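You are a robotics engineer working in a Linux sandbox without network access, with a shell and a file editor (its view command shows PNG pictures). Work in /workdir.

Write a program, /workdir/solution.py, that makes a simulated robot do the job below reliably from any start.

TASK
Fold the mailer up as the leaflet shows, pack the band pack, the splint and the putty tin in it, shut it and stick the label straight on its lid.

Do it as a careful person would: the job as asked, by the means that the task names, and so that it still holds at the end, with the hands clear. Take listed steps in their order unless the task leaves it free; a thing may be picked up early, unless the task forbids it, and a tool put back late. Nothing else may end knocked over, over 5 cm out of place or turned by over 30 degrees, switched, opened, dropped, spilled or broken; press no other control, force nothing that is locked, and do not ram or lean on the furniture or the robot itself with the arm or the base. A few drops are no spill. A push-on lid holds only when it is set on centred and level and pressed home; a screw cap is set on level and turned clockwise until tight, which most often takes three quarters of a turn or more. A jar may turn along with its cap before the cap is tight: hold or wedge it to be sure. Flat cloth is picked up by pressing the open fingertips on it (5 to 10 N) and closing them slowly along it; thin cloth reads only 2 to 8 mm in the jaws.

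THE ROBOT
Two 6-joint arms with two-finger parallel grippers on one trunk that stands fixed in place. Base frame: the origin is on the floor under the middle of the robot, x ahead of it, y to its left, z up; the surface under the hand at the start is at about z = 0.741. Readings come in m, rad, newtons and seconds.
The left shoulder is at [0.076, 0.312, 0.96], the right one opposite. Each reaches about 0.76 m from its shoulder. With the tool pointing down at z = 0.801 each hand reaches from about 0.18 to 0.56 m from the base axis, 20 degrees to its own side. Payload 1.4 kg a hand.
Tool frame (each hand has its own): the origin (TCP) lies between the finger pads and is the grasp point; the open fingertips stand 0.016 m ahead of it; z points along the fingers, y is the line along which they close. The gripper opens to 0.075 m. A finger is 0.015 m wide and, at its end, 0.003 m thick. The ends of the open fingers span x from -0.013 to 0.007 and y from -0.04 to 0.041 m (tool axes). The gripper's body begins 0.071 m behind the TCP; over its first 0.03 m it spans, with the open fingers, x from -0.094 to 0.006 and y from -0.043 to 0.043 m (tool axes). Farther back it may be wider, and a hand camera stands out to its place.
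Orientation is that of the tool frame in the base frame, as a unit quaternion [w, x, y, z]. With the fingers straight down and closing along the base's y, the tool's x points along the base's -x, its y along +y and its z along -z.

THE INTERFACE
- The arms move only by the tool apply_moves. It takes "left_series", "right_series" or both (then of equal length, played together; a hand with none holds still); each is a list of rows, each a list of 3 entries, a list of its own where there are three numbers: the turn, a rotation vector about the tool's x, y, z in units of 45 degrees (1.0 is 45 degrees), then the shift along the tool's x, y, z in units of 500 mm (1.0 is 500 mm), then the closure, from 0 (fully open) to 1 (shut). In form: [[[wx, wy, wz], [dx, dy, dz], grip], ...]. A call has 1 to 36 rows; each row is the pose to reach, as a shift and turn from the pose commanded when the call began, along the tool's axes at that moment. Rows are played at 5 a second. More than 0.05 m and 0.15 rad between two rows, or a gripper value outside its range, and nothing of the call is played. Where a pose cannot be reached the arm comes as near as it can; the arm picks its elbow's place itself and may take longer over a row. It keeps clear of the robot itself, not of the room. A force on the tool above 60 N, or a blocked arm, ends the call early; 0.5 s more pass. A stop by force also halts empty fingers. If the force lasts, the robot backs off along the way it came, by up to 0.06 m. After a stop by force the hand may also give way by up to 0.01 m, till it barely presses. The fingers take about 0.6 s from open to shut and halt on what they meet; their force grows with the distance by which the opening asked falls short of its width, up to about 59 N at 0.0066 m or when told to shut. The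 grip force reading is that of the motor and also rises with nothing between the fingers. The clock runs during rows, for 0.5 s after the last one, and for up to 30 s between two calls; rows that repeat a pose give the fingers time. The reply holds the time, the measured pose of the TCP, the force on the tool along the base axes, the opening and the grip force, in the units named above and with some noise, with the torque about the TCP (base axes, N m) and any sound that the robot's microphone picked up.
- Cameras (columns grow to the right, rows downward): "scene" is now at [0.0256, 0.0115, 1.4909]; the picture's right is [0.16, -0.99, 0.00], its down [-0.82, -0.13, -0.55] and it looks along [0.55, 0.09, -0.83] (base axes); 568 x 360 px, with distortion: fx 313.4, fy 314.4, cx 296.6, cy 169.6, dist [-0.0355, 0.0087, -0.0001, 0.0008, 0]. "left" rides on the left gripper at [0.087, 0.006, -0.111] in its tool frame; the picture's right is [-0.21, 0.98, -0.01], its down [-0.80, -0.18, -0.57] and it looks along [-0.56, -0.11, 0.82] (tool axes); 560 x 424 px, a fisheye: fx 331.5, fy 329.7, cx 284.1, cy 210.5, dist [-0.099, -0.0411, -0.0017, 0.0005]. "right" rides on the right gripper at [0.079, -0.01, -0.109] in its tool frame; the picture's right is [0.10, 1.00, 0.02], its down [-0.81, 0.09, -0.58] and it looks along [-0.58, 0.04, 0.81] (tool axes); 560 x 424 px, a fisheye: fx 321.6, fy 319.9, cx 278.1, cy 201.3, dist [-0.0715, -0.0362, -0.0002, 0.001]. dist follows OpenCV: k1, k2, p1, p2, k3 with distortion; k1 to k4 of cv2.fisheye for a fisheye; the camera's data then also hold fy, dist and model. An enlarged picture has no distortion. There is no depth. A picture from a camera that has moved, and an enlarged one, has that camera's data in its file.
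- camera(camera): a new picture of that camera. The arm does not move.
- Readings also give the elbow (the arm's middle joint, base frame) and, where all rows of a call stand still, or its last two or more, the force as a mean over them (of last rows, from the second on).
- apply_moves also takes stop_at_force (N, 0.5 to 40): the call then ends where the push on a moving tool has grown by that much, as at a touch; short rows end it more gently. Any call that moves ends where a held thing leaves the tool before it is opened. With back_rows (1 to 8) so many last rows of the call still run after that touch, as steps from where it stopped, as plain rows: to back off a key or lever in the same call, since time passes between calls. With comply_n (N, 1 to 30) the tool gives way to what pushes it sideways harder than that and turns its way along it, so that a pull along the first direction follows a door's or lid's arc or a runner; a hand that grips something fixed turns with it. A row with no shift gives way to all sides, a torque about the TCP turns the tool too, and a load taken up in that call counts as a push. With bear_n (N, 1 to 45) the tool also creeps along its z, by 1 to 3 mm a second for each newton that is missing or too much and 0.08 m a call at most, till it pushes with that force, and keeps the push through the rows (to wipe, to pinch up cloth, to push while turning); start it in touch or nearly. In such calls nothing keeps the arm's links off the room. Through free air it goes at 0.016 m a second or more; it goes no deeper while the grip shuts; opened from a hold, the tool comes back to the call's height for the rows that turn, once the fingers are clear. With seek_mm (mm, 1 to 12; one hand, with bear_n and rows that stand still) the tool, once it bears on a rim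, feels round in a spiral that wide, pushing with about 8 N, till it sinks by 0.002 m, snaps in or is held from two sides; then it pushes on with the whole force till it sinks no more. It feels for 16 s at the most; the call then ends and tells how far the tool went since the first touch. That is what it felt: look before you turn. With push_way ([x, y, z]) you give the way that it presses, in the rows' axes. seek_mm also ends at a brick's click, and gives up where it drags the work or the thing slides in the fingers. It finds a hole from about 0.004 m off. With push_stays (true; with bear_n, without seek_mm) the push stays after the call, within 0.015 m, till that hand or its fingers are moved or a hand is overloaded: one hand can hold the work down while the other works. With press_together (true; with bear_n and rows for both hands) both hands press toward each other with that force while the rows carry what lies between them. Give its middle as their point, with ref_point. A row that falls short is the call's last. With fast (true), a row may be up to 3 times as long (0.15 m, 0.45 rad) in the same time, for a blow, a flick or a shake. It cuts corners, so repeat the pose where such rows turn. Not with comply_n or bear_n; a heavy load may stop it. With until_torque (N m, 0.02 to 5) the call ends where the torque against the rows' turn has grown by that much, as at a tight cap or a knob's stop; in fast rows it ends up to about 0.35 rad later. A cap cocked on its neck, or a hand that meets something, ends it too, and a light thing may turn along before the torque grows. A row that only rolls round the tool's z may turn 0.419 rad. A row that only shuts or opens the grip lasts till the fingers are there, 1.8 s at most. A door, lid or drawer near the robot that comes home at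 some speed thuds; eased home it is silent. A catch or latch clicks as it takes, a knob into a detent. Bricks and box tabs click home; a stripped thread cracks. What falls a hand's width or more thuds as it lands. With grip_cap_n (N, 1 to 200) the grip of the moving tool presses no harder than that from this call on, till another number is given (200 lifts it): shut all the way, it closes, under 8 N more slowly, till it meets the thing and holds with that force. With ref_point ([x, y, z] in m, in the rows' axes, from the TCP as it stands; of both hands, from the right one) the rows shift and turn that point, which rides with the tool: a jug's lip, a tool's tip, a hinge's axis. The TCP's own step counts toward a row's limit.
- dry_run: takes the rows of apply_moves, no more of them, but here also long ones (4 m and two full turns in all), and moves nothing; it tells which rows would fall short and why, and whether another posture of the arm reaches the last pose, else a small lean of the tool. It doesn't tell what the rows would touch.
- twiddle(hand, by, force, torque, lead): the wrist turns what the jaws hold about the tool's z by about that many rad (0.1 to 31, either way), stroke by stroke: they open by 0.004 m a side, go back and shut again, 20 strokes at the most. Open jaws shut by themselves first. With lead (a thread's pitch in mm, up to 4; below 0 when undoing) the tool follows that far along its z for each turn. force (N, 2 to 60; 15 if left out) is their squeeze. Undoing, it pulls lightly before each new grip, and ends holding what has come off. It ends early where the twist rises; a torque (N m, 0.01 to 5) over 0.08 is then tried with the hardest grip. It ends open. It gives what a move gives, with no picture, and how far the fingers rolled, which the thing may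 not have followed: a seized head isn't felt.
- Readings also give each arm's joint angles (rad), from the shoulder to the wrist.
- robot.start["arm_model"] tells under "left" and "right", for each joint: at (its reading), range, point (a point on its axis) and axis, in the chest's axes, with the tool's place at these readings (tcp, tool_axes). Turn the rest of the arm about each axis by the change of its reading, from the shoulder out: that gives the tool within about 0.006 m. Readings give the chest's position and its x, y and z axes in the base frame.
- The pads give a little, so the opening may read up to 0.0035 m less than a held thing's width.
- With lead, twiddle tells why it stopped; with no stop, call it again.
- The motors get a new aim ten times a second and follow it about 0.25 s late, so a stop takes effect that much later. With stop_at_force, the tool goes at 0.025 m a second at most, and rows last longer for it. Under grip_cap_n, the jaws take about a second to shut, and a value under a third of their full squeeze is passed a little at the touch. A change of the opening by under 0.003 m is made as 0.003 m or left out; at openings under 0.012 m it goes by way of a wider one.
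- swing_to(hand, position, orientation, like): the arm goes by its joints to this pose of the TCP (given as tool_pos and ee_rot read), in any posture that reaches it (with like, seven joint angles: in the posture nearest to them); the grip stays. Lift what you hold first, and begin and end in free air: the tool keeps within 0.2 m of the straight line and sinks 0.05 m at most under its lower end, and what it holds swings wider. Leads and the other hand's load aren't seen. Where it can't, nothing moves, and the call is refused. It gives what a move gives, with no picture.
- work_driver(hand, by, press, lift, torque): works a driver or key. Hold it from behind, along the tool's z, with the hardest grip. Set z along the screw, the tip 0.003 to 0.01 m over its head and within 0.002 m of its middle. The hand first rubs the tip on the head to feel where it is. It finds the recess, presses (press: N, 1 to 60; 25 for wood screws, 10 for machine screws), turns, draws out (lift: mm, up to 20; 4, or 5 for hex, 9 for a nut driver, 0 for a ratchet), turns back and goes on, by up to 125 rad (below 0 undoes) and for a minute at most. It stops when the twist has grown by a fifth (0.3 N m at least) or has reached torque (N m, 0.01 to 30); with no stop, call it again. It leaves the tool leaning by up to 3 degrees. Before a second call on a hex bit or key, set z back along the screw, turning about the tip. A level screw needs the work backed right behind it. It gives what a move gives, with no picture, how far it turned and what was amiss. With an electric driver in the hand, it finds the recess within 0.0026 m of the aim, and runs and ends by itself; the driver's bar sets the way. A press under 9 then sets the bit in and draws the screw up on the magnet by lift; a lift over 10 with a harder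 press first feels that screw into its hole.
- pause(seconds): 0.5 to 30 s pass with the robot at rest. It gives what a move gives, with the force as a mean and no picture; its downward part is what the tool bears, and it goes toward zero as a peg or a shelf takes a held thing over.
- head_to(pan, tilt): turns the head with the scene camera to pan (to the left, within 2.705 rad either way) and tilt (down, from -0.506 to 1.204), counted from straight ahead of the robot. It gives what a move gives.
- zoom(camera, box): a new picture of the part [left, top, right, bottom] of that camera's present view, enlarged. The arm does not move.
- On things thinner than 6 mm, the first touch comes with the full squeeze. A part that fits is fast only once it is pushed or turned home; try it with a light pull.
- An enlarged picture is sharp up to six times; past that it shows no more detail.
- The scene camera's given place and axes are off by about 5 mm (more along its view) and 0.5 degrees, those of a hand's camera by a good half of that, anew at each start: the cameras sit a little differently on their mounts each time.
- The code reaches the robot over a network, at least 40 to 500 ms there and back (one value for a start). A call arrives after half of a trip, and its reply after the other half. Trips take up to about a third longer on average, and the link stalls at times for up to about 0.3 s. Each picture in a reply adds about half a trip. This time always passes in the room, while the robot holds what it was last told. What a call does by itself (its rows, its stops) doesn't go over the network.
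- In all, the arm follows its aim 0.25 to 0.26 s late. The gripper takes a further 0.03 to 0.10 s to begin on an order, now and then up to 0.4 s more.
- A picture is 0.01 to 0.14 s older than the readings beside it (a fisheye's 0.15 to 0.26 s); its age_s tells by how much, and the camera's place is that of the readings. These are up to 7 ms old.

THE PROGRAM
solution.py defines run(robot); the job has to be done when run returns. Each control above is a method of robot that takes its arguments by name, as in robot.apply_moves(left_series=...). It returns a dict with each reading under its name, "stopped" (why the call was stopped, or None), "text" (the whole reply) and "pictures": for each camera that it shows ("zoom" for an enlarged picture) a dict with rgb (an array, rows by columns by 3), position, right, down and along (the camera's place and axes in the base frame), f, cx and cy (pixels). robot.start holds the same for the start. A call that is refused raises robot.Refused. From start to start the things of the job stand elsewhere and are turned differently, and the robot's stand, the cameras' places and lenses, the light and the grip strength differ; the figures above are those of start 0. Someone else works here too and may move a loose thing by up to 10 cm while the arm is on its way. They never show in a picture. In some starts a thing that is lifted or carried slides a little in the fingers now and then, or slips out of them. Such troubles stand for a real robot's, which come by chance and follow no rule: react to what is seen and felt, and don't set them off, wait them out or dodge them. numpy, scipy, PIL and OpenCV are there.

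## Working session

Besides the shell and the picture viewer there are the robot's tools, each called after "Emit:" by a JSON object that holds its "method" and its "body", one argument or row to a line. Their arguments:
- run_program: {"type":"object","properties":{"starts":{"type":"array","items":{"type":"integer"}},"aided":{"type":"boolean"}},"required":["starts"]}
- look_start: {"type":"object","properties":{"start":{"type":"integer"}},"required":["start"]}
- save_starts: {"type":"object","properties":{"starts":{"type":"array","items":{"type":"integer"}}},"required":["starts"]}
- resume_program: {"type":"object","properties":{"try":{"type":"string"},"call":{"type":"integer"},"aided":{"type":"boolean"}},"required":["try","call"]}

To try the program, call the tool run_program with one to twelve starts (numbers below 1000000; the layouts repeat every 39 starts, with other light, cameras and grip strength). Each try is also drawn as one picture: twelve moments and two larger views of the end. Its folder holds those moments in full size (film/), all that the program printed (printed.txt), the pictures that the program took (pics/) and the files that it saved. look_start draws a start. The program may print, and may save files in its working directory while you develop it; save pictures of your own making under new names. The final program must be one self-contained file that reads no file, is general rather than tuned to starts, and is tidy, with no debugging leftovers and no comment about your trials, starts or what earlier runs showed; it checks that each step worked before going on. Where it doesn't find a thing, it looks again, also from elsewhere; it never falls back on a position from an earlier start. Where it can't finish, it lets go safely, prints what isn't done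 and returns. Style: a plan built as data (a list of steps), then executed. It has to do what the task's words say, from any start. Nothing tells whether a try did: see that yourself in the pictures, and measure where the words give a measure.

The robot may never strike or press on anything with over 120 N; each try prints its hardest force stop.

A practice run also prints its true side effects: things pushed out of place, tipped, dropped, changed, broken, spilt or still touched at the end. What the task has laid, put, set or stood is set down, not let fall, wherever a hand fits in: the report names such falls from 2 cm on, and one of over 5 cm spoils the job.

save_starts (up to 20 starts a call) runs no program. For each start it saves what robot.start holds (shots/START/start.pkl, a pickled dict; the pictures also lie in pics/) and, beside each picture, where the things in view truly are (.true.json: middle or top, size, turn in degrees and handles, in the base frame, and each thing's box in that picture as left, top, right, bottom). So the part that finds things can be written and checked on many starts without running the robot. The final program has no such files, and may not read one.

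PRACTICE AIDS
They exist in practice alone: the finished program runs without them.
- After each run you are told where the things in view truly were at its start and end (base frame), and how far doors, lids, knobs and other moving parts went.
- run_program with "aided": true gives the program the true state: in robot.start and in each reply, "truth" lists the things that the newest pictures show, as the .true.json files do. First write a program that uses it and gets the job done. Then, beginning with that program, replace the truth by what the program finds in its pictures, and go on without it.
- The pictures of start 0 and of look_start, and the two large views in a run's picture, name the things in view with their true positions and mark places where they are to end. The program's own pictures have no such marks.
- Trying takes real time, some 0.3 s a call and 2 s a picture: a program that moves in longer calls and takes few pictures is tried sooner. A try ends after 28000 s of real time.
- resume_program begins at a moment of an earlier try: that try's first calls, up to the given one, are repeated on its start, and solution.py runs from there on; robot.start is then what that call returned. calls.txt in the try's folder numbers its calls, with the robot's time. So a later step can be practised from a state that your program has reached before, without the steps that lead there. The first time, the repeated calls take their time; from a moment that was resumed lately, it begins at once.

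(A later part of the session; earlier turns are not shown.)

Emit:
{"method": "run_program", "body": {
  "starts": [12],
  "aided": true
}}

```text
start 12: the program crashed; ended at 134 s after 41 calls; force stops 0; side effects: kit box back is still touched; picture: runs/047_start12/film.png
truly, at the start (base frame, m): mailer middle [0.45, 0.119, 0.736], turned -84.0 degrees; band pack middle [0.473, -0.23, 0.743], turned -16.0 degrees; mailer inside top [0.454, 0.119, 0.737], turned -84.0 degrees; splint middle [0.573, 0.466, 0.744], turned 74.0 degrees; putty tin middle [0.482, 0.424, 0.743], turned 27.0 degrees; label middle [0.66, -0.149, 0.809], turned -109.0 degrees; mailer right front ear middle [0.372, -0.017, 0.736], turned to -0.0 degrees (shut 90.0, open 0.0); mailer right wall top middle [0.468, -0.05, 0.736], turned to 0.0 degrees (shut 90.0, open 0.0); mailer right inner wall middle [0.472, -0.084, 0.736], turned to 0.0 degrees (shut 90.0, open 0.0); mailer right outer wall middle [0.464, -0.015, 0.736], turned to 0.0 degrees (shut 90.0, open 0.0); mailer front wall middle [0.358, 0.109, 0.736], turned to 0.0 degrees (shut 90.0, open 0.0); mailer right back ear middle [0.555, 0.002, 0.736], turned to 0.0 degrees (shut 90.0, open 0.0); mailer back wall middle [0.543, 0.129, 0.736], turned to -0.0 degrees (shut 90.0, open 0.0); mailer left front ear middle [0.346, 0.236, 0.736], turned to -0.0 degrees (shut 90.0, open 0.0); mailer left inner wall middle [0.429, 0.322, 0.736], turned to 0.0 degrees (shut 90.0, open 0.0); mailer right lid wing middle [0.647, 0.024, 0.736], turned to 0.0 degrees (shut 90.0, open 0.0)
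truly, at the end (base frame, m): mailer middle [0.378, 0.0, 0.736], turned -91.0 degrees; band pack middle [0.475, -0.231, 0.743], turned -16.0 degrees; mailer inside top [0.382, 0.0, 0.737], turned -91.0 degrees; splint middle [0.573, 0.466, 0.744], turned 74.0 degrees; putty tin middle [0.482, 0.424, 0.743], turned 27.0 degrees; label middle [0.66, -0.149, 0.809], turned -109.0 degrees; mailer back wall middle [0.471, -0.001, 0.736], turned to 0.1 degrees (shut 90.0, open 0.0); mailer front wall middle [0.285, 0.002, 0.736], turned to 0.8 degrees (shut 90.0, open 0.0); mailer lid middle [0.562, -0.002, 0.736], turned to 0.0 degrees (shut 90.0, open 0.0); mailer left front ear middle [0.288, 0.129, 0.736], turned to 0.1 degrees (shut 90.0, open 0.0); mailer right back ear middle [0.468, -0.128, 0.736], turned to 0.5 degrees (shut 90.0, open 0.0); mailer left back ear middle [0.471, 0.127, 0.736], turned to 0.1 degrees (shut 90.0, open 0.0); mailer left outer wall middle [0.38, 0.135, 0.736], turned to 0.4 degrees (shut 90.0, open 0.0); mailer right lid wing middle [0.562, -0.117, 0.736], turned to 0.3 degrees (shut 90.0, open 0.0); mailer left lid wing middle [0.565, 0.113, 0.736], turned to 0.1 degrees (shut 90.0, open 0.0); mailer right front ear middle [0.285, -0.126, 0.737], turned to 0.6 degrees (shut 90.0, open 0.0)
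truly, parts that move: mailer right front ear turns from 90 (shut) to 0 (open) degrees: -0 at the start, -0.1 to 0.9 on the way, 0.6 at the end; mailer right wall top turns from 90 (shut) to 0 (open) degrees: 0 at the start, 0 to 0.3 on the way, 0.3 at the end; mailer right inner wall turns from 90 (shut) to 0 (open) degrees: 0 at the start, 0 to 0.1 on the way, 0.1 at the end; mailer right outer wall turns from 90 (shut) to 0 (open) degrees: 0 at the start, 0 to 0.6 on the way, 0.6 at the end; mailer front wall turns from 90 (shut) to 0 (open) degrees: 0 at the start, 0 to 9.6 on the way, 0.8 at the end; mailer right back ear turns from 90 (shut) to 0 (open) degrees: 0 at the start, 0 to 0.5 on the way, 0.5 at the end; mailer back wall turns from 90 (shut) to 0 (open) degrees: -0 at the start, -0.6 to 13.3 on the way, 0.1 at the end; mailer left front ear turns from 90 (shut) to 0 (open) degrees: -0 at the start, -0.1 to 0.1 on the way, 0.1 at the end
Traceback (most recent call last):
  File "solution.py", line 1228, in run
    if A['front']<75: raise_front(b,0);look(b,'front',**f)
                      ~~~~~~~~~~~^^^^^
  File "solution.py", line 1102, in raise_front
    prise(bench, hand, (s * 26, -61.5), -EY, 63, 45, 4.2, [(s * 15, y) for y in (100, 140, 175)], attempt)
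    ~~~~~^^^^^^^^^^^^^^^^^^^^^^^^^^^^^^^^^^^^^^^^^^^^^^^^^^^^^^^^^^^^^^^^^^^^^^^^^^^^^^^^^^^^^^^^^^^^^^^^^
  File "solution.py", line 1060, in prise
    bench.play(bench.begin(stroke)[:-2])
    ~~~~~~~~~~^^^^^^^^^^^^^^^^^^^^^^^^^^
  File "solution.py", line 1211, in _played
    p=st[i:i+step];_play(self,p,*a,**k)
                   ~~~~~^^^^^^^^^^^^^^^
  File "solution.py", line 797, in play
    raise Trouble(f"the {stroke.hand} hand was stopped in its stroke")
<run_path>.Trouble: the left hand was stopped in its stroke
```

```bash
cd /workdir && W=170 sh l.sh 3 0.7 6 | grep -v plan
```

```text
LOOK slid [23s] M[390, 51, 736] -89 t0 | 
LOOK slid [42s] M[383, 41, 736] -90 t0 | 
[49s] held z[-7 -0 -6]: r tip[-11 93 -6] F[1 -1 25] o0  M[383, 41, 736] -90 t0 | 
[60s]   10/10 lag[-6 9 5]: l tip[-24 -77 46] F[2 -12 1] o75  M[385, 41, 749] -90 t12 | B=12 F=7
LOOK front [78s] M[387, 22, 736] -92 t0 | 
[86s] held z[-7 -0 -6]: r tip[-10 95 -6] F[-2 3 22] o0  M[387, 22, 736] -92 t0 | 
[97s]   10/10 lag[-3 9 9]: l tip[-27 -78 42] F[-4 -15 1] o75  M[389, 22, 748] -92 t12 | B=12 F=6
LOOK front [115s] M[378, 0, 736] -91 t0 | 
[123s] held z[-7 -0 -6]: r tip[-11 94 -3] F[-0 -1 25] o0  M[378, 0, 736] -91 t0 | 
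   >> [133s]  left hand out of reach, approached as far as the arm can: row 29 (row 29: the arm would meet the other arm; short by 0.005 m and 0.017 rad)
```

```bash
cd /workdir && python3 - <<'EOF'
s=open('src/fold.py').read()
s=s.replace("def prising(hinge, out, radius, top, push, lift):","def prising(hinge, out, radius, top, push, lift, tilt):")
s=s.replace("lambda _: (tilts / 40) ** 2,\n","lambda _: costs,\n")
s=s.replace("    tilts = np.tile(np.arange(-42, 43, 7), 2)\n","    tilts = np.tile(np.arange(-42, 43, 7), 2)\n    costs = ((tilts - tilt) / (20 if tilt else 40)) ** 2\n")
s=s.replace("def prise(bench, hand, hinge, out, radius, top, lift, spots, attempt):","def prise(bench, hand, hinge, out, radius, top, lift, spots, attempt, tilt=0):").replace("16), lift))","16), lift, tilt))")
s=s.replace("(s * 26, -61.5), -EY, 63, 45, 4.2, [(s * 15, y) for y in (100, 140, 175)], attempt)","(-s * 26, -61.5), -EY, 63, 45, 4.2, [(-s * x, 10) for x in (56, 64, 72, 82)], attempt, -s * 42)")
open('src/fold.py','w').write(s)
s=open('src/work.py').read()
a=s.index("        stop = either([touch((*spot, 3)");b=s.index("    def step_back")
s=s[:a]+'''        brace = -BRACE * max((stop.force for stop in stops), key=np.linalg.norm)
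        stop = either([touch((*spot, 3), EZ, like, force=brace - press * EZ) for spot in spots])
        T = plan_stroke(self.mailer, [stop], [room])[0][0]
        self.travel(hand, pose(None, 0.02 * EZ) @ T)
        force = -press * EZ * min(1, 0.165 / gap(T, pushing(hand, T, -press * EZ))[0])
        for force in np.outer((1, 0.8, 0.6), force):
            if self.rig.move({hand: [pushing(hand, T, force * share) for share in (0, 0.2, 0.45, 0.7, 1)]},
                             [0.07, 0.1, 0.17, 0.17, 0.17]):
                self.holds[hand] = T, force
                return
        raise Trouble(f"the {hand} hand cannot hold the mailer down")

    def let_go(self, hand):
        if hand in self.holds:
            T, force = self.arms[hand].at, self.holds.pop(hand)[1]
            self.rig.move({hand: [pushing(hand, T, force * share) for share in (0.7, 0.45, 0.2, 0)]
                           + [pose(None, 0.025 * EZ) @ T]}, 0.2)

'''+s[b:]
open('src/work.py','w').write(s)
s=open('exp/dev.py').read()
s=s.replace("    take_truth(r);e=","""    c=TRUTH.get('mailer');take_truth(r);d=TRUTH.get('mailer')
    if c and (math.dist(c['centre'],d['centre'])>.004 or abs(c['yaw']-d['yaw'])>2):
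        import traceback;log('   MOVED',f"[{r['time_s']:.0f}s]",np.subtract(d['centre'],c['centre'])*1000,d['yaw']-c['yaw'],[f.name for f in traceback.extract_stack()[-7:-1] if f.name[0]!='_'])
    e=""")
open('exp/dev.py','w').write(s)
EOF
sh f.sh e19 | tail -12 | cut -c1-150; python3 tools/feas.py fp "(.34,.37,.40,.46)" "(-.06,.02,.1)" "(-90,)" | tr '\n' ' '; head -14 runs/047_start12/calls.txt | tail -3
```

```text
   plan z+0+0-9 x+4-8+0; z+0+0-9 x+4-8+0; z+0+0-9 x+4-8+0;
   plan z+6+0-7 x-7+1-6; z+6+0-7 x-7+1-6; z+6+0-7 x-7+1-6; z+6+0-7 x-7+1-6; z+6+0-7 x-7+1-6; z+6+0-7 x-7+1-6; z+6+0-7 x-7+1-6;
   plan z-6+4-6 x-7-5+4; z-2+6-7 x-9-3+1; z-1+6-7 x-9-1+1; z+0+6-7 x-9+0+0; z+0+6-7 x-9+0+0; z+0+6-7 x-9+0+0; z+0+6-7 x-9+0+0; z+0+6-7 x-9+0+0;
 cpu 2.041175603866577
  File "/workdir/tools/fake.py", line 35, in <module>
  File "/workdir/solution.py", line 1235, in run
  File "/workdir/solution.py", line 1104, in raise_front
  File "/workdir/solution.py", line 784, in begin
  File "/workdir/solution.py", line 778, in travel
  File "/workdir/solution.py", line 452, in route
    raise Trouble(f"the {self.hand} hand has no free way")
solution.Trouble: the left hand has no free way
(0.34, -0.06, -90)  (0.34, 0.02, -90)  (0.34, 0.1, -90)  (0.37, -0.06, -90)  (0.37, 0.02, -90)  (0.37, 0.1, -90)  (0.4, -0.06, -90)  (0.4, 0.02, -90)  (0.4, 0.1, -90)  (0.46, -0.06, -90)  (0.46, 0.02, -90)  12 41.8 s zoom
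13 46.9 s apply_moves
14 49.2 s apply_movesmultiprocessing.pool.RemoteTraceback: 
"""
Traceback (most recent call last):
  File "/workdir/tools/feas.py", line 15, in one
    try: b.step_back();f(b,0,*a);b.step_back()
                                 ~~~~~~~~~~~^^
  File "/workdir/solution.py", line 846, in step_back
    self.travel(hand, PARKED[hand])
    ~~~~~~~~~~~^^^^^^^^^^^^^^^^^^^^
  File "/workdir/solution.py", line 776, in travel
    self.let_go(hand)
    ~~~~~~~~~~~^^^^^^
  File "<string>", line 32, in lg
  File "/workdir/solution.py", line 839, in let_go
    self.rig.move({hand: [pushing(hand, T, force * share) for share in (0.7, 0.45, 0.2, 0)]
    ~~~~~~~~~~~~~^^^^^^^^^^^^^^^^^^^^^^^^^^^^^^^^^^^^^^^^^^^^^^^^^^^^^^^^^^^^^^^^^^^^^^^^^^
  File "/workdir/solution.py", line 667, in move
    return self.play(rows, **options)
           ~~~~~~~~~^^^^^^^^^^^^^^^^^
  File "/workdir/solution.py", line 691, in play
    reply = self.note(self.robot.apply_moves(**series, **options))
                      ~~~~~~~~~~~~~~~~~~~~~~^^^^^^^^^^^^^^^^^^^^^
  File "<string>", line 22, in apply_moves
AssertionError: (np.float64(0.051197973902435315), np.float64(0.13689600248403683))
"""

The above exception was the direct cause of the following exception:

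Traceback (most recent call last):
  File "/workdir/tools/feas.py", line 22, in <module>
    for r in pool.imap(one,P): print(r)
             ~~~~~~~~~^^^^^^^
AssertionError: (np.float64(0.051197973902435315), np.float64(0.13689600248403683))
```

```bash
cd /workdir && python3 - <<'EOF'
s=open('src/motion.py').read()
s=s.replace("cost = stop.costs + 0.1 * q[:, 4] ** 4\n","cost = stop.costs + 0.1 * q[:, 4] ** 4 + 6 * np.minimum(0, SIDE[room.hand] * T[:, 1, 2]) ** 2\n")
s=s.replace("shifts / 0.035, turns / 0.105","shifts / 0.033, turns / 0.105")
open('src/motion.py','w').write(s)
s=open('src/work.py').read()
s=s.replace("[0.07, 0.1, 0.17, 0.17, 0.17]","[0.07, 0.1, 0.16, 0.16, 0.16]").replace("@ T]}, 0.2)","@ T]}, 0.16)")
open('src/work.py','w').write(s)
EOF
sh f.sh e19 | tail -11 | cut -c1-150
```

```text
   plan z+6+0-7 x-7+1-6; z+6+0-7 x-7+1-6; z+6+0-7 x-7+1-6; z+6+0-7 x-7+1-6; z+6+0-7 x-7+1-6; z+6+0-7 x-7+1-6; z+6+0-7 x-7+1-6;
   plan z-6+4-6 x-7-5+4; z-2+6-7 x-9-3+1; z-1+6-7 x-9-1+1; z+0+6-7 x-9+0+0; z+0+6-7 x-9+0+0; z+0+6-7 x-9+0+0; z+0+6-7 x-9+0+0; z+0+6-7 x-9+0+0;
 cpu 1.9913978576660156
  File "/workdir/tools/fake.py", line 35, in <module>
  File "/workdir/solution.py", line 1235, in run
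  File "/workdir/solution.py", line 1104, in raise_front
  File "/workdir/solution.py", line 784, in begin
  File "/workdir/solution.py", line 778, in travel
  File "/workdir/solution.py", line 452, in route
    raise Trouble(f"the {self.hand} hand has no free way")
solution.Trouble: the left hand has no free way
```

```bash
cd /workdir && python3 - <<'EOF'
s=open('src/work.py').read()
a=s.index('    def plan_first');b=s.index('    def travel(')
open('src/work.py','w').write(s[:a]+s[b:])
s=open('src/fold.py').read()
s=s.replace("plan_first(hand, (","plan(hand, *(").replace("for skew in (0.4, 0, 0.4)])","for skew in (0.4, 0, 0.4)]) + ((42 - lean) / 45) ** 2")
open('src/fold.py','w').write(s)
EOF
sh f.sh e19 | tail -10 | cut -c1-150; sed -i "s/if A\['front'\]<3:/if A['front']<3 and b.mailer[0,3]>.4:/" exp/e19.py; sh b.sh e19
```

```text
   plan z+6+0-7 x-7+1-6; z+6+0-7 x-7+1-6; z+6+0-7 x-7+1-6; z+6+0-7 x-7+1-6; z+6+0-7 x-7+1-6; z+6+0-7 x-7+1-6; z+6+0-7 x-7+1-6;
   plan z-2+4-8 x-9-2+1; z+0+4-8 x-9+0+0; z+0+4-8 x-9+0+0; z+0+4-8 x-9+0+0; z+0+4-8 x-9+0+0; z+0+4-8 x-9+0+0; z+0+4-8 x-9+0+0; z+0+4-8 x-9+0+0;
   plan z+1+3-8 x+1-8-3; z+1+3-8 x+1-8-3; z+1+3-8 x+1-8-3; z+1+3-8 x+1-8-3; z+1+3-8 x+1-8-3; z+1+3-8 x+1-8-3; z+1+3-8 x+1-8-3;
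   plan z+7+3-4 x+3-8+0; z+7+3-5 x+3-8+0; z+8+2-4 x+1-9-2; z+8+0-4 x-3-6-6; z+8+0-4 x-4-2-8; z+8+0-4 x-4+0-8; z+8+0-4 x-4+0-8; z+8+0-4 x-4-2-8; z+8+0-
   plan z+8+0-4 x+2-8+4; z+7-2-5 x-1-9+2; z+5-2-7 x-3-9+1; z+5-2-7 x-3-9+1; z+5-2-7 x-3-9+1; z+5-2-7 x-1-9+2;
   plan z+5-2-7 x+7-2+5; z+6-2-6 x+6-2+6; z+6+2-6 x+6-3+6; z+4+4-6 x+8-3+3; z+4+4-6 x+8-3+3; z+6+3-6 x+7-3+4; z+6+3-6 x+7-3+4;
   plan z+5+2-7 x+8-1+5; z+5+2-7 x+8-1+5; z+6+2-6 x+7-1+6; z+6+0-6 x+6+0+6; z+6+0-6 x+6+0+6; z+6+0-6 x+6+0+6; z+6+0-6 x+6+0+6;
   plan z-5-2-7 x-7-2+5; z-5-2-7 x-7-2+5; z-6+2-6 x-6-3+6; z-6+3-6 x-7-3+4; z-6+3-6 x-7-3+4; z-6+2-6 x-6-3+6; z-6+2-6 x-6-3+6;
   plan z-6+3-6 x+7+1-6; z-7+2-5 x+6+1-7; z-7+2-5 x+5-1-7; z-7+0-5 x+5-2-7; z-7+2-5 x+4-4-7; z-7+2-5 x+4-4-7; z-7+2-5 x+4-4-7;
 cpu 9.977906703948975
```

Emit:
{"method": "resume_program", "body": {
  "try": "047_start12",
  "call": 12,
  "aided": true
}}

```text
start 12: the program ran to its end; ended at 363 s after 102 calls; force stops 0; side effects: none; picture: runs/048_start12/film.png
truly, at the start (base frame, m): mailer middle [0.45, 0.119, 0.736], turned -84.0 degrees; band pack middle [0.473, -0.23, 0.743], turned -16.0 degrees; mailer inside top [0.454, 0.119, 0.737], turned -84.0 degrees; splint middle [0.573, 0.466, 0.744], turned 74.0 degrees; putty tin middle [0.482, 0.424, 0.743], turned 27.0 degrees; label middle [0.66, -0.149, 0.809], turned -109.0 degrees; mailer right front ear middle [0.372, -0.017, 0.736], turned to -0.0 degrees (shut 90.0, open 0.0); mailer right wall top middle [0.468, -0.05, 0.736], turned to 0.0 degrees (shut 90.0, open 0.0); mailer right inner wall middle [0.472, -0.084, 0.736], turned to 0.0 degrees (shut 90.0, open 0.0); mailer right outer wall middle [0.464, -0.015, 0.736], turned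 to 0.0 degrees (shut 90.0, open 0.0); mailer front wall middle [0.358, 0.109, 0.736], turned to 0.0 degrees (shut 90.0, open 0.0); mailer right back ear middle [0.555, 0.002, 0.736], turned to 0.0 degrees (shut 90.0, open 0.0); mailer back wall middle [0.543, 0.129, 0.736], turned to -0.0 degrees (shut 90.0, open 0.0); mailer left front ear middle [0.346, 0.236, 0.736], turned to -0.0 degrees (shut 90.0, open 0.0); mailer left inner wall middle [0.429, 0.322, 0.736], turned to 0.0 degrees (shut 90.0, open 0.0); mailer right lid wing middle [0.647, 0.024, 0.736], turned to 0.0 degrees (shut 90.0, open 0.0)
truly, at the end (base frame, m): mailer middle [0.393, 0.038, 0.736], turned -96.0 degrees; band pack middle [0.473, -0.23, 0.743], turned -16.0 degrees; mailer inside top [0.397, 0.038, 0.737], turned -96.0 degrees; splint middle [0.573, 0.466, 0.744], turned 74.0 degrees; putty tin middle [0.482, 0.424, 0.743], turned 27.0 degrees; label middle [0.66, -0.149, 0.809], turned -109.0 degrees; mailer left inner wall middle [0.416, 0.241, 0.736], turned to 0.0 degrees (shut 90.0, open 0.0); mailer left front ear middle [0.345, 0.172, 0.766], turned to 2.3 degrees (shut 90.0, open 0.0); mailer left wall top middle [0.412, 0.207, 0.736], turned to 1.2 degrees (shut 90.0, open 0.0); mailer right inner wall middle [0.371, -0.165, 0.737], turned to -0.0 degrees (shut 90.0, open 0.0); mailer left outer wall middle [0.408, 0.172, 0.736], turned to 0.0 degrees (shut 90.0, open 0.0); mailer left lid wing middle [0.505, 0.14, 0.854], turned to 20.7 degrees (shut 90.0, open 0.0); mailer right wall top middle [0.374, -0.131, 0.736], turned to 0.6 degrees (shut 90.0, open 0.0); mailer left back ear middle [0.452, 0.138, 0.774], turned to 77.7 degrees (shut 90.0, open 0.0); mailer right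 front ear middle [0.312, -0.08, 0.765], turned to -8.3 degrees (shut 90.0, open 0.0); mailer right lid wing middle [0.487, -0.088, 0.851], turned to 0.3 degrees (shut 90.0, open 0.0)
truly, parts that move: mailer right front ear turns from 90 (shut) to 0 (open) degrees: -0 at the start, -19.6 to -0 on the way, -8.3 at the end; mailer right wall top turns from 90 (shut) to 0 (open) degrees: 0 at the start, 0 to 0.6 on the way, 0.6 at the end; mailer right inner wall turns from 90 (shut) to 0 (open) degrees: 0 at the start, 0 to 0 on the way, -0 at the end; mailer right outer wall turns from 90 (shut) to 0 (open) degrees: 0 at the start, 0 to 5.8 on the way, 0.6 at the end; mailer front wall turns from 90 (shut) to 0 (open) degrees: 0 at the start, 0 to 143.4 on the way, 85.2 at the end; mailer right back ear turns from 90 (shut) to 0 (open) degrees: 0 at the start, -21.5 to 134.7 on the way, 78.3 at the end; mailer back wall turns from 90 (shut) to 0 (open) degrees: -0 at the start, -0 to 145.3 on the way, 68.7 at the end; mailer left front ear turns from 90 (shut) to 0 (open) degrees: -0 at the start, -19.6 to 8.4 on the way, 2.3 at the end
```

```bash
cd /workdir && W=170 sh l.sh 3 0.7 6 | grep -v plan
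```

```text
[52s] held z[-6 -2 -6]: r tip[57 3 -3] F[1 1 27] o0  M[383, 41, 736] -90 t0 | 
[65s]   10/10 lag[11 -8 2]: l tip[19 -61 53] F[-1 -9 4] o75  M[385, 41, 736] -90 t0 | F=48
LOOK front [84s] M[385, 41, 736] -90 t0 | F~25
[92s] held z[-6 -2 -7]: r tip[20 21 -2] F[1 -0 23] o0  M[385, 41, 736] -90 t0 | F=25
[101s]   10/10 lag[2 4 -6]: l tip[-34 -8 43] F[-0 -6 9] o41  M[386, 41, 736] -91 t0 | F=139 Lfe=-7 Rfe=-7
LOOK front [126s] M[386, 41, 736] -91 t0 | F~85 Lfe=-8 Rfe=-8
[134s] held z[-5 3 -7]: r tip[47 184 -2] F[2 -3 22] o0  M[386, 41, 736] -91 t0 | F~85 Lfe~-8 Rfe~-8
[145s]   10/10 lag[-3 6 0]: l tip[-92 190 43] F[-8 5 4] o75  M[386, 41, 736] -91 t0 | F~85 Lfe~-8 Lw=42 Rfe~-8
LOOK back [164s] M[386, 41, 736] -91 t0 | F~85 Lfe=-8 Lw~20 Rfe=-8
[172s] held z[-5 5 -6]: r tip[123 -14 -8] F[2 -0 25] o0  M[386, 41, 736] -91 t0 | F=85 Lfe=-8 Lw~20 Rfe=-8
   MOVED [181s] [0 0 10] 0.0 ['raise_back', 'bend_over', 'play', 'move', 'play']
   MOVED [186s] [0 0 -8] 0.0 ['raise_back', 'bend_over', 'play', 'move', 'play']
[186s]   11/11 lag[7 -3 3]: l tip[-105 -49 107] F[-3 2 -0] o75  M[386, 41, 738] -91 t1 | B~16 F~90 Lfe=-8 Lw=36 Rfe=-8 lid~8
LOOK back [210s] M[385, 43, 736] -91 t0 | B~64 F~85 Lfe=-8 Lw=22 Rfe=-8
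[218s] held z[-5 2 -8]: r tip[139 -27 -1] F[2 -0 24] o0  M[385, 43, 736] -91 t0 | B=64 F=85 Lfe=-8 Lw~22 Rfe=-8
[227s]   6/6 lag[4 -6 -8]: l tip[-29 8 52] F[-1 2 4] o0  M[385, 43, 736] -91 t0 | B=139 F=85 Lfe~-8 Lw=22 Rbe=-6 Rfe=-8 lid=6
LOOK back [252s] M[384, 44, 736] -91 t0 | B~86 F~85 Lbe=-9 Lfe=-8 Lw=21 Rbe~-9 Rfe=-8
[260s] held z[-1 1 -9]: r tip[30 -11 1] F[0 1 14] o0  M[384, 44, 736] -91 t0 | B=86 F=85 Lbe~-9 Lfe=-8 Lw~21 Rbe=-9 Rfe=-8
[269s]   7/7 lag[1 -3 -7]: l tip[-71 39 47] F[-1 1 2] o0  M[384, 44, 736] -91 t0 | B=72 F=85 Lbe=134 Lfe=-8 Lw=21 Rbe~-9 Rfe=-8
LOOK left back ear [288s] M[384, 44, 736] -91 t0 | B~72 F~85 Lbe=78 Lfe=-8 Lw=21 Rbe~-9 Rfe=-8
[296s] held z[-2 -0 -9]: r tip[30 -7 1] F[1 -1 13] o0  M[384, 44, 736] -91 t0 | B=72 F=85 Lbe=78 Lfe~-8 Lw~21 Rbe=-9 Rfe=-8
   MOVED [305s] [8 -6 0] -5.0 ['fold_ear', 'bend_over', 'play', 'move', 'play']
[305s]   7/7 lag[-0 11 -1]: l tip[-71 -46 41] F[-1 -0 0] o0  M[392, 38, 736] -96 t0 | B=72 F=102 Lbe=78 Lfe=8 Lw~21 Rbe=-9 Rfe=-8
LOOK left front ear [327s] M[393, 38, 736] -96 t0 | B~72 F~85 Lbe=78 Lw=21 Rbe~-9 Rfe=-8
[335s] held z[2 -0 -9]: l tip[-34 -3 4] F[0 2 15] o0  M[393, 38, 736] -96 t0 | B=72 F=85 Lbe=78 Lw=21 Rbe~-9 Rfe~-8
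[344s]   7/7 lag[2 2 -2]: r tip[68 44 47] F[-0 1 -2] o0  M[393, 38, 736] -96 t0 | B=69 F=85 Lbe=78 Lw~21 Rbe=135 Rfe=-8
LOOK right back ear [363s] M[393, 38, 736] -96 t0 | B~69 F~85 Lbe=78 Lw=21 Rbe~78 Rfe=-8
```

```bash
cd /workdir && python3 - <<'EOF'
s=open('src/fold.py').read()
s=s.replace('''        return behind(ear, SIDE[hand] * 141, 98 if wall == "back" else -98, then, near(2, (-SIDE[hand], 0.2, -1.2), 60),
                      off, force=crease_push(ear, then, 41, 57)''','''        y = np.interp(angle, (0, 70, 130), (73, 79, 71)) * (1 if wall == "back" else -1)
        return behind(ear, SIDE[hand] * 146, y, then, near(2, (-SIDE[hand], 0.2, -1.2), 60),
                      off, force=crease_push(ear, then, 46, 57)''')
open('src/fold.py','w').write(s)
EOF
sed -i "s/    for e in (/    VERB[0]=3\n    for e in (/" exp/e19.py; sh f.sh e19 | tail -5 | cut -c1-150; grep zoom runs/048_start12/calls.txt | tr '\n' ';'
```

```text
   plan z+6-2-6 x-1-9+2; z+6-2-6 x-1-9+2; z+6+2-6 x+2-9+0; z+6+4-5 x+4-8+0; z+6+4-5 x+4-8+0; z+6+3-6 x+4-8+0; z+6+3-6 x+4-8+0;
   plan z+2+3-8 x+9+0+2; z+4+4-7 x+8-1+4; z+5+2-7 x+8-3+4; z+5+2-7 x+8-3+4; z+5+2-7 x+8-3+4; z+5+2-7 x+8-3+4; z+5+2-7 x+8-3+4;
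   plan z-5+0-7 x+0-9+0; z-6-2-6 x+1-9+2; z-6+0-6 x-2-9+2; z-6+3-6 x-6-7+2; z-6+4-5 x-4-8+0; z-6+3-6 x-4-8+0; z-6+3-6 x-4-8+0;
   plan z-2+5-7 x-9-3+1; z-4+4-7 x-7-5+1; z-5+2-7 x-7-5+3; z-5+2-7 x-7-5+3; z-5+2-7 x-7-5+3; z-5+2-7 x-7-5+3; z-5+2-7 x-7-5+3;
 cpu 9.667905569076538
6 23.2 s zoom;12 41.8 s zoom;29 83.8 s zoom;42 125.8 s zoom;54 164.2 s zoom;68 210.2 s zoom;81 252.5 s zoom;91 288.7 s zoom;104 326.9 s zoom;114 363.0 s zoom;
```

Emit:
{"method": "resume_program", "body": {
  "try": "048_start12",
  "call": 81,
  "aided": true
}}

```text
start 12: the program crashed; ended at 293 s after 16 calls; force stops 1, the hardest at 60 N; side effects: kit box right side is still touched; picture: runs/049_start12/film.png
truly, at the start (base frame, m): mailer middle [0.45, 0.119, 0.736], turned -84.0 degrees; band pack middle [0.473, -0.23, 0.743], turned -16.0 degrees; mailer inside top [0.454, 0.119, 0.737], turned -84.0 degrees; splint middle [0.573, 0.466, 0.744], turned 74.0 degrees; putty tin middle [0.482, 0.424, 0.743], turned 27.0 degrees; label middle [0.66, -0.149, 0.809], turned -109.0 degrees; mailer right front ear middle [0.372, -0.017, 0.736], turned to -0.0 degrees (shut 90.0, open 0.0); mailer right wall top middle [0.468, -0.05, 0.736], turned to 0.0 degrees (shut 90.0, open 0.0); mailer right inner wall middle [0.472, -0.084, 0.736], turned to 0.0 degrees (shut 90.0, open 0.0); mailer right outer wall middle [0.464, -0.015, 0.736], turned to 0.0 degrees (shut 90.0, open 0.0); mailer front wall middle [0.358, 0.109, 0.736], turned to 0.0 degrees (shut 90.0, open 0.0); mailer right back ear middle [0.555, 0.002, 0.736], turned to 0.0 degrees (shut 90.0, open 0.0); mailer back wall middle [0.543, 0.129, 0.736], turned to -0.0 degrees (shut 90.0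, open 0.0); mailer left front ear middle [0.346, 0.236, 0.736], turned to -0.0 degrees (shut 90.0, open 0.0); mailer left inner wall middle [0.429, 0.322, 0.736], turned to 0.0 degrees (shut 90.0, open 0.0); mailer right lid wing middle [0.647, 0.024, 0.736], turned to 0.0 degrees (shut 90.0, open 0.0)
truly, at the end (base frame, m): mailer middle [0.41, 0.144, 0.736], turned -95.0 degrees; band pack middle [0.473, -0.23, 0.743], turned -16.0 degrees; mailer inside top [0.414, 0.144, 0.737], turned -95.0 degrees; splint middle [0.573, 0.466, 0.744], turned 74.0 degrees; putty tin middle [0.482, 0.424, 0.743], turned 27.0 degrees; label middle [0.66, -0.149, 0.809], turned -109.0 degrees; mailer right outer wall middle [0.4, 0.009, 0.736], turned to -0.0 degrees (shut 90.0, open 0.0); mailer right wall top middle [0.397, -0.025, 0.736], turned to 0.9 degrees (shut 90.0, open 0.0); mailer right inner wall middle [0.394, -0.059, 0.736], turned to 0.4 degrees (shut 90.0, open 0.0); mailer right back ear middle [0.472, 0.012, 0.764], turned to -9.3 degrees (shut 90.0, open 0.0); mailer front wall middle [0.326, 0.151, 0.757], turned to 42.0 degrees (shut 90.0, open 0.0); mailer right front ear middle [0.315, 0.024, 0.754], turned to -4.1 degrees (shut 90.0, open 0.0); mailer right lid wing middle [0.487, 0.022, 0.857], turned to 1.4 degrees (shut 90.0, open 0.0); mailer back wall middle [0.478, 0.139, 0.767], turned to 78.3 degrees (shut 90.0, open 0.0); mailer lid middle [0.496, 0.137, 0.856], turned to 0.7 degrees (shut 90.0, open 0.0); mailer left front ear middle [0.336, 0.278, 0.754], turned to -4.1 degrees (shut 90.0, open 0.0)
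truly, parts that move: mailer right front ear turns from 90 (shut) to 0 (open) degrees: -0 at the start, -19.6 to -0 on the way, -4.1 at the end; mailer right wall top turns from 90 (shut) to 0 (open) degrees: 0 at the start, 0 to 0.9 on the way, 0.9 at the end; mailer right inner wall turns from 90 (shut) to 0 (open) degrees: 0 at the start, 0 to 0.4 on the way, 0.4 at the end; mailer right outer wall turns from 90 (shut) to 0 (open) degrees: 0 at the start, 0 to 5.8 on the way, -0 at the end; mailer front wall turns from 90 (shut) to 0 (open) degrees: 0 at the start, 0 to 143.4 on the way, 42 at the end; mailer right back ear turns from 90 (shut) to 0 (open) degrees: 0 at the start, -21.5 to 4.5 on the way, -9.3 at the end; mailer back wall turns from 90 (shut) to 0 (open) degrees: -0 at the start, -0 to 145.3 on the way, 78.3 at the end; mailer left front ear turns from 90 (shut) to 0 (open) degrees: -0 at the start, -19.6 to -0 on the way, -4.1 at the end
Traceback (most recent call last):
  File "solution.py", line 1227, in run
    if A['front']<75: raise_front(b,0);look(b,'front',**f)
                                       ~~~~^^^^^^^^^^^^^^^
  File "solution.py", line 1219, in look
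    b.step_back();log(f'LOOK {tag} [{b.rig.reply["time_s"]:.0f}s]',tstr(shot(b,(0,20,40),125)))
    ~~~~~~~~~~~^^
  File "solution.py", line 837, in step_back
    self.travel(hand, PARKED[hand])
    ~~~~~~~~~~~^^^^^^^^^^^^^^^^^^^^
  File "solution.py", line 771, in travel
    raise Trouble(f"the {hand} hand was stopped on its way")
<run_path>.Trouble: the left hand was stopped on its way
```

```bash
cd /workdir && W=170 sh l.sh 2 1 2 | grep -v plan | sed 's/M\[[^]]*\]//'
```

```text
   MOVED [260s] [-11 59 0] 4.0 ['prise', 'hold', 'travel', 'follow', 'play']
   MOVED [262s] [-3 3 0] 1.0 ['raise_front', 'prise', 'hold', 'move', 'play']
[262s] held z[-6 -2 -7]: r tip[63 8 -4] F[1 1 26] o0   -86 t0 | B=75 F=85 Lbe~-9 Lfe~-8 Lw~21 Rbe=-12 Rfe=-8
[276s]   10/10 lag[3 -82 -30]: l tip[27 13 84] F[-1 -2 -1] o75   -85 t0 | B=68 F=24 Lbe~-9 Lw~21 Rbe=-9
[288s]   10/10 lag[3 -47 -8]: l tip[27 -21 63] F[3 -2 -5] o75   -85 t0 | B=68 F=105 Lbe~-9 Lfe=-5 Lw~21 Rbe=-9 Rfe=-5
   MOVED [292s] [40 39 0] -10.0 ['run', 'look', 'step_back', 'travel', 'follow', 'play']
   >> [292s] stopped in row 7 (right hand): the force on the tool passed its limit at 60 N (the readings are from after the stop); the commanded pose is now the measured 
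```

```bash
cd /workdir && python3 - <<'EOF'
s=open('/workdir/exp/dev.py').read()
s=s.replace("def stored_bench(robot,st=12):\n","def stored_bench(robot,known='',st=12):\n    LONG={v:k for k,v in SHORT.items()}\n    for w in known.replace('~','=').split(): TRUE_ANGLES[LONG[w.split('=')[0]]]=float(w.split('=')[1])\n")
open('/workdir/exp/dev.py','w').write(s)
s=open('/workdir/tools/fake.py').read()
s=s.replace("s.start['truth']=list(T.values());","T['mailer'].update(eval(os.environ.get('M','{}')));s.start['truth']=[t for t in T.values() if 'now' not in t];")
open('/workdir/tools/fake.py','w').write(s)
EOF
cat > exp/e21.py <<'EOF'
def run(robot):
    b=stored_bench(robot,'B~86 F~85 Lbe=-9 Lfe=-8 Lw=21 Rbe~-9 Rfe=-8');A=b.angles
    VERB[0]=4
    for e in ('left back ear','left front ear','right back ear','right front ear'):
        if A[e]<60 and A['front']>65 and A['back']>65: fold_ear(b,0,e);look(b,e,**{e:80})
EOF
export M="dict(centre=[.384,.044,.736],yaw=-91)"; sh f.sh e21 | tail -1
```

```text
 cpu 5.307498455047607
```

Emit:
{"method": "resume_program", "body": {
  "try": "048_start12",
  "call": 81,
  "aided": true
}}

```text
start 12: the program ran to its end; ended at 412 s after 57 calls; force stops 0; side effects: none; picture: runs/050_start12/film.png
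truly, at the start (base frame, m): mailer middle [0.45, 0.119, 0.736], turned -84.0 degrees; band pack middle [0.473, -0.23, 0.743], turned -16.0 degrees; mailer inside top [0.454, 0.119, 0.737], turned -84.0 degrees; splint middle [0.573, 0.466, 0.744], turned 74.0 degrees; putty tin middle [0.482, 0.424, 0.743], turned 27.0 degrees; label middle [0.66, -0.149, 0.809], turned -109.0 degrees; mailer right front ear middle [0.372, -0.017, 0.736], turned to -0.0 degrees (shut 90.0, open 0.0); mailer right wall top middle [0.468, -0.05, 0.736], turned to 0.0 degrees (shut 90.0, open 0.0); mailer right inner wall middle [0.472, -0.084, 0.736], turned to 0.0 degrees (shut 90.0, open 0.0); mailer right outer wall middle [0.464, -0.015, 0.736], turned to 0.0 degrees (shut 90.0, open 0.0); mailer front wall middle [0.358, 0.109, 0.736], turned to 0.0 degrees (shut 90.0, open 0.0); mailer right back ear middle [0.555, 0.002, 0.736], turned to 0.0 degrees (shut 90.0, open 0.0); mailer back wall middle [0.543, 0.129, 0.736], turned to -0.0 degrees (shut 90.0, open 0.0); mailer left front ear middle [0.346, 0.236, 0.736], turned to -0.0 degrees (shut 90.0, open 0.0); mailer left inner wall middle [0.429, 0.322, 0.736], turned to 0.0 degrees (shut 90.0, open 0.0); mailer right lid wing middle [0.647, 0.024, 0.736], turned to 0.0 degrees (shut 90.0, open 0.0)
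truly, at the end (base frame, m): mailer middle [0.384, 0.044, 0.736], turned -91.0 degrees; band pack middle [0.473, -0.23, 0.743], turned -16.0 degrees; mailer inside top [0.388, 0.044, 0.737], turned -91.0 degrees; splint middle [0.573, 0.466, 0.744], turned 74.0 degrees; putty tin middle [0.482, 0.424, 0.743], turned 27.0 degrees; label middle [0.66, -0.149, 0.809], turned -109.0 degrees; mailer left inner wall middle [0.388, 0.248, 0.736], turned to -0.0 degrees (shut 90.0, open 0.0); mailer left wall top middle [0.388, 0.214, 0.736], turned to 0.1 degrees (shut 90.0, open 0.0); mailer left lid wing middle [0.459, 0.156, 0.859], turned to 20.7 degrees (shut 90.0, open 0.0); mailer left front ear middle [0.347, 0.148, 0.77], turned to 82.3 degrees (shut 90.0, open 0.0); mailer left outer wall middle [0.387, 0.179, 0.736], turned to 0.0 degrees (shut 90.0, open 0.0); mailer right inner wall middle [0.38, -0.16, 0.736], turned to -0.0 degrees (shut 90.0, open 0.0); mailer left back ear middle [0.426, 0.147, 0.77], turned to 81.8 degrees (shut 90.0, open 0.0); mailer right wall top middle [0.381, -0.126, 0.736], turned to 0.6 degrees (shut 90.0, open 0.0); mailer right lid wing middle [0.463, -0.073, 0.858], turned to 0.3 degrees (shut 90.0, open 0.0)
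truly, parts that move: mailer right front ear turns from 90 (shut) to 0 (open) degrees: -0 at the start, -8.3 to 145.9 on the way, 85 at the end; mailer right wall top turns from 90 (shut) to 0 (open) degrees: 0 at the start, 0 to 0.6 on the way, 0.6 at the end; mailer right inner wall turns from 90 (shut) to 0 (open) degrees: 0 at the start, 0 to 0 on the way, -0 at the end; mailer right outer wall turns from 90 (shut) to 0 (open) degrees: 0 at the start, 0 to 0 on the way, 0 at the end; mailer front wall turns from 90 (shut) to 0 (open) degrees: 0 at the start, 0 to 84.7 on the way, 80.2 at the end; mailer right back ear turns from 90 (shut) to 0 (open) degrees: 0 at the start, -9.3 to 140.1 on the way, 81.7 at the end; mailer back wall turns from 90 (shut) to 0 (open) degrees: -0 at the start, -0 to 85.5 on the way, 80.3 at the end; mailer left front ear turns from 90 (shut) to 0 (open) degrees: -0 at the start, -8.2 to 149 on the way, 82.3 at the end
```

```bash
cd /workdir && W=170 sh l.sh 2 1 2 | grep -v plan | sed 's/M\[[^]]*\]//'
```

```text
[263s] held z[-1 1 -9]: r tip[33 -7 0] F[1 1 15] o0   -91 t0 | B=86 F=85 Lbe~-9 Lfe~-8 Lw~21 Rbe=-9 Rfe=-8
[270s]   4/7 lag[-1 3 1]: l tip[-125 21 20] F[-1 3 0] o0   -91 t0 | B=84 F=85 Lbe=66 Lfe=-8 Lw=21 Rbe~-9 Rfe=-8
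[272s]   7/7 lag[2 1 -0]: l tip[-68 30 13] F[-2 0 2] o0   -91 t0 | B=81 F=85 Lbe=137 Lfe=-8 Lw=21 Rbe=-9 Rfe=-8
[273s]   1/1 lag[1 1 -1] x0.5: l tip[-67 30 14] F[-0 -2 -2] o0   -91 t0 | B=81 F=85 Lbe=138 Lfe=-8 Lw=21 Rbe=-9 Rfe=-8
[274s]   1/1 lag[-0 1 -1] x0.7: l tip[-66 30 14] F[-1 -1 1] o0   -91 t0 | B=81 F=85 Lbe=139 Lfe=-8 Lw=21 Rbe=-9 Rfe=-8
[283s]   4/5 lag[0 5 1]: l tip[-120 15 20] F[0 -2 -0] o0   -91 t0 | B=81 F=85 Lbe=82 Lfe=-8 Lw=21 Rbe~-9 Rfe=-8
[284s]   5/5 lag[0 5 1]: l tip[-139 21 20] F[0 1 -1] o0   -91 t0 | B=81 F=85 Lbe=82 Lfe=-8 Lw=21 Rbe~-9 Rfe=-8
LOOK left back ear [294s]  -91 t0 | B~81 F~85 Lbe=82 Lfe=-8 Lw=21 Rbe~-9 Rfe=-8
[302s] held z[-1 1 -9]: r tip[34 -5 1] F[-3 1 16] o0   -91 t0 | B=81 F=85 Lbe=82 Lfe~-8 Lw~21 Rbe=-9 Rfe=-8
[310s]   4/7 lag[3 7 3]: l tip[-128 -31 19] F[0 -3 2] o0   -91 t0 | B=81 F=83 Lbe=82 Lfe=60 Lw~21 Rbe=-9 Rfe=-8
[312s]   7/7 lag[1 10 2]: l tip[-70 -38 13] F[-1 -0 -0] o0   -91 t0 | B=81 F=83 Lbe=82 Lfe=149 Lw~21 Rbe=-9 Rfe=-8
[314s]   1/1 lag[1 5 3] x1.0: l tip[-70 -33 11] F[-1 1 -0] o0   -91 t0 | B=81 F=83 Lbe=82 Lfe=144 Lw~21 Rbe=-9 Rfe=-8
[315s]   1/1 lag[2 4 3] x1.4: l tip[-71 -32 11] F[-0 1 1] o0   -91 t0 | B=81 F=82 Lbe=82 Lfe=143 Lw~21 Rbe=-9 Rfe=-8
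[323s]   4/5 lag[2 4 1]: l tip[-122 -25 21] F[1 -0 -2] o0   -91 t0 | B=81 F=81 Lbe=82 Lfe=82 Lw~21 Rbe=-9 Rfe=-8
[324s]   5/5 lag[1 5 1]: l tip[-140 -31 20] F[1 1 -0] o0   -91 t0 | B=81 F=81 Lbe=82 Lfe=82 Lw~21 Rbe=-9 Rfe=-8
LOOK left front ear [334s]  -91 t0 | B~81 F~81 Lbe=82 Lfe=82 Lw=21 Rbe~-9 Rfe=-8
[342s] held z[1 1 -9]: l tip[-33 -7 3] F[-1 -1 16] o0   -91 t0 | B=81 F=81 Lbe=82 Lfe=82 Lw=21 Rbe~-9 Rfe~-8
[349s]   4/7 lag[-0 2 -1]: r tip[127 24 25] F[0 2 -2] o0   -91 t0 | B=81 F=81 Lbe=82 Lfe=82 Lw~21 Rbe=64 Rfe=-8
[352s]   7/7 lag[-1 -2 -3]: r tip[67 35 19] F[1 -1 1] o0   -91 t0 | B=80 F=81 Lbe=82 Lfe=82 Lw~21 Rbe=140 Rfe=-8
[360s]   4/5 lag[-1 2 -1]: r tip[122 20 25] F[-0 -0 -1] o0   -91 t0 | B=80 F=81 Lbe=82 Lfe=82 Lw~21 Rbe=82 Rfe=-8
[362s]   5/5 lag[-1 -1 -2]: r tip[141 28 26] F[-0 -0 -1] o0   -91 t0 | B=80 F=81 Lbe=82 Lfe=82 Lw~21 Rbe=82 Rfe=-8
LOOK right back ear [372s]  -91 t0 | B~80 F~81 Lbe=82 Lfe=82 Lw=21 Rbe~82 Rfe=-8
[380s] held z[1 1 -9]: l tip[-31 -7 3] F[1 1 19] o0   -91 t0 | B=80 F=81 Lbe=82 Lfe=82 Lw=21 Rbe=82 Rfe~-8
[388s]   4/7 lag[-4 5 3]: r tip[128 -31 22] F[1 -1 -3] o0   -91 t0 | B=80 F=82 Lbe=82 Lfe=82 Lw~21 Rbe=82 Rfe=55
[391s]   7/7 lag[-2 7 2]: r tip[70 -36 14] F[1 2 2] o0   -91 t0 | B=80 F=81 Lbe=82 Lfe=82 Lw~21 Rbe=82 Rfe=146
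[392s]   1/1 lag[-3 5 3] x0.5: r tip[72 -34 14] F[0 -2 1] o0   -91 t0 | B=80 F=81 Lbe=82 Lfe=82 Lw~21 Rbe=82 Rfe=145
[400s]   4/5 lag[-2 1 -1]: r tip[122 -24 26] F[-1 1 -3] o0   -91 t0 | B=80 F=80 Lbe=82 Lfe=82 Lw~21 Rbe=82 Rfe=85
[402s]   5/5 lag[-3 1 -0]: r tip[142 -29 24] F[-1 1 -0] o0   -91 t0 | B=80 F=80 Lbe=82 Lfe=82 Lw~21 Rbe=82 Rfe=85
LOOK right front ear [411s]  -91 t0 | B~80 F~80 Lbe=82 Lfe=82 Lw=21 Rbe~82 Rfe~85
```

```bash
cd /workdir && tail -1 runs/050_start12/calls.txt; cat > exp/e22.py <<'EOF'
def run(robot):
    b=stored_bench(robot,'B~80 F~80 Lbe=82 Lfe=82 Lw=21 Rbe~82 Rfe~85');A=b.angles
    for h in HANDS[:1]:
        for f in (side_angles(h,0,20),side_angles(h,47,35),side_angles(h,90,180)):
            roll_side(b,0,h);look(b,h,**f);VERB[0]=1+(A[h+' outer']<25)
EOF
sed -i 's/SHORT\[n\]}{/SHORT[n]}{/' exp/dev.py
export M="dict(centre=[.384,.044,.736],yaw=-91)"; sh f.sh e22 | tail -5 | cut -c1-200
```

```text
138 411.5 s zoom
   plan z+1+0-9 x+0-9+0; z+1+0-9 x+0-9+0; z+1+0-9 x+0-9+0; z+1+0-9 x+0-9+0; z+1+0-9 x+0-9+0; z+1+0-9 x+0-9+0; z+1+0-9 x+0-9+0;
   plan z+6+0-7 x+0-9+0; z+6+0-7 x+0-9+0; z+6+1-7 x+1-9-1; z+6+2-6 x+2-9-2; z+5+5-6 x+3-8-4; z+6+2-6 x+2-9-2; z+6+1-7 x+1-9-1;
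   plan z+5+0-7 x+0-9+0; z+3+2-8 x+0-9-2; z+0+2-9 x+0-9-2; z+0+4-8 x+0-8-4; z+0+4-8 x+0-8-4;
 cpu 2.0286524295806885
```

Emit:
{"method": "resume_program", "body": {
  "try": "050_start12",
  "call": 138,
  "aided": true
}}

```text
start 12: the program ran to its end; ended at 533 s after 52 calls; force stops 0; side effects: none; picture: runs/051_start12/film.png
truly, at the start (base frame, m): mailer middle [0.45, 0.119, 0.736], turned -84.0 degrees; band pack middle [0.473, -0.23, 0.743], turned -16.0 degrees; mailer inside top [0.454, 0.119, 0.737], turned -84.0 degrees; splint middle [0.573, 0.466, 0.744], turned 74.0 degrees; putty tin middle [0.482, 0.424, 0.743], turned 27.0 degrees; label middle [0.66, -0.149, 0.809], turned -109.0 degrees; mailer right front ear middle [0.372, -0.017, 0.736], turned to -0.0 degrees (shut 90.0, open 0.0); mailer right wall top middle [0.468, -0.05, 0.736], turned to 0.0 degrees (shut 90.0, open 0.0); mailer right inner wall middle [0.472, -0.084, 0.736], turned to 0.0 degrees (shut 90.0, open 0.0); mailer right outer wall middle [0.464, -0.015, 0.736], turned to 0.0 degrees (shut 90.0, open 0.0); mailer front wall middle [0.358, 0.109, 0.736], turned to 0.0 degrees (shut 90.0, open 0.0); mailer right back ear middle [0.555, 0.002, 0.736], turned to 0.0 degrees (shut 90.0, open 0.0); mailer back wall middle [0.543, 0.129, 0.736], turned to -0.0 degrees (shut 90.0, open 0.0); mailer left front ear middle [0.346, 0.236, 0.736], turned to -0.0 degrees (shut 90.0, open 0.0); mailer left inner wall middle [0.429, 0.322, 0.736], turned to 0.0 degrees (shut 90.0, open 0.0); mailer right lid wing middle [0.647, 0.024, 0.736], turned to 0.0 degrees (shut 90.0, open 0.0)
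truly, at the end (base frame, m): mailer middle [0.384, 0.043, 0.736], turned -90.0 degrees; band pack middle [0.473, -0.23, 0.743], turned -16.0 degrees; mailer inside top [0.388, 0.043, 0.737], turned -90.0 degrees; splint middle [0.573, 0.466, 0.744], turned 74.0 degrees; putty tin middle [0.482, 0.424, 0.743], turned 27.0 degrees; label middle [0.66, -0.149, 0.809], turned -109.0 degrees; mailer left wall top middle [0.385, 0.186, 0.789], turned to 22.8 degrees (shut 90.0, open 0.0); mailer left inner wall middle [0.385, 0.163, 0.812], turned to 65.2 degrees (shut 90.0, open 0.0); mailer right inner wall middle [0.382, -0.161, 0.737], turned to -0.0 degrees (shut 90.0, open 0.0); mailer left lid wing middle [0.469, 0.153, 0.858], turned to 34.0 degrees (shut 90.0, open 0.0); mailer left front ear middle [0.344, 0.147, 0.77], turned to 82.3 degrees (shut 90.0, open 0.0); mailer left outer wall middle [0.385, 0.165, 0.761], turned to 51.9 degrees (shut 90.0, open 0.0); mailer right wall top middle [0.383, -0.127, 0.736], turned to 0.6 degrees (shut 90.0, open 0.0); mailer left back ear middle [0.428, 0.146, 0.772], turned to 81.8 degrees (shut 90.0, open 0.0); mailer right outer wall middle [0.383, -0.092, 0.736], turned to 0.6 degrees (shut 90.0, open 0.0); mailer right front ear middle [0.343, -0.059, 0.77], turned to 84.9 degrees (shut 90.0, open 0.0)
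truly, parts that move: mailer right front ear turns from 90 (shut) to 0 (open) degrees: -0 at the start, -8.3 to 145.9 on the way, 84.9 at the end; mailer right wall top turns from 90 (shut) to 0 (open) degrees: 0 at the start, 0 to 0.6 on the way, 0.6 at the end; mailer right inner wall turns from 90 (shut) to 0 (open) degrees: 0 at the start, 0 to 0 on the way, -0 at the end; mailer right outer wall turns from 90 (shut) to 0 (open) degrees: 0 at the start, 0 to 0.6 on the way, 0.6 at the end; mailer front wall turns from 90 (shut) to 0 (open) degrees: 0 at the start, 0 to 84.7 on the way, 79.7 at the end; mailer right back ear turns from 90 (shut) to 0 (open) degrees: 0 at the start, -9.3 to 140.1 on the way, 81.6 at the end; mailer back wall turns from 90 (shut) to 0 (open) degrees: -0 at the start, -0 to 85.5 on the way, 73.8 at the end; mailer left front ear turns from 90 (shut) to 0 (open) degrees: -0 at the start, -8.2 to 149 on the way, 82.3 at the end
```

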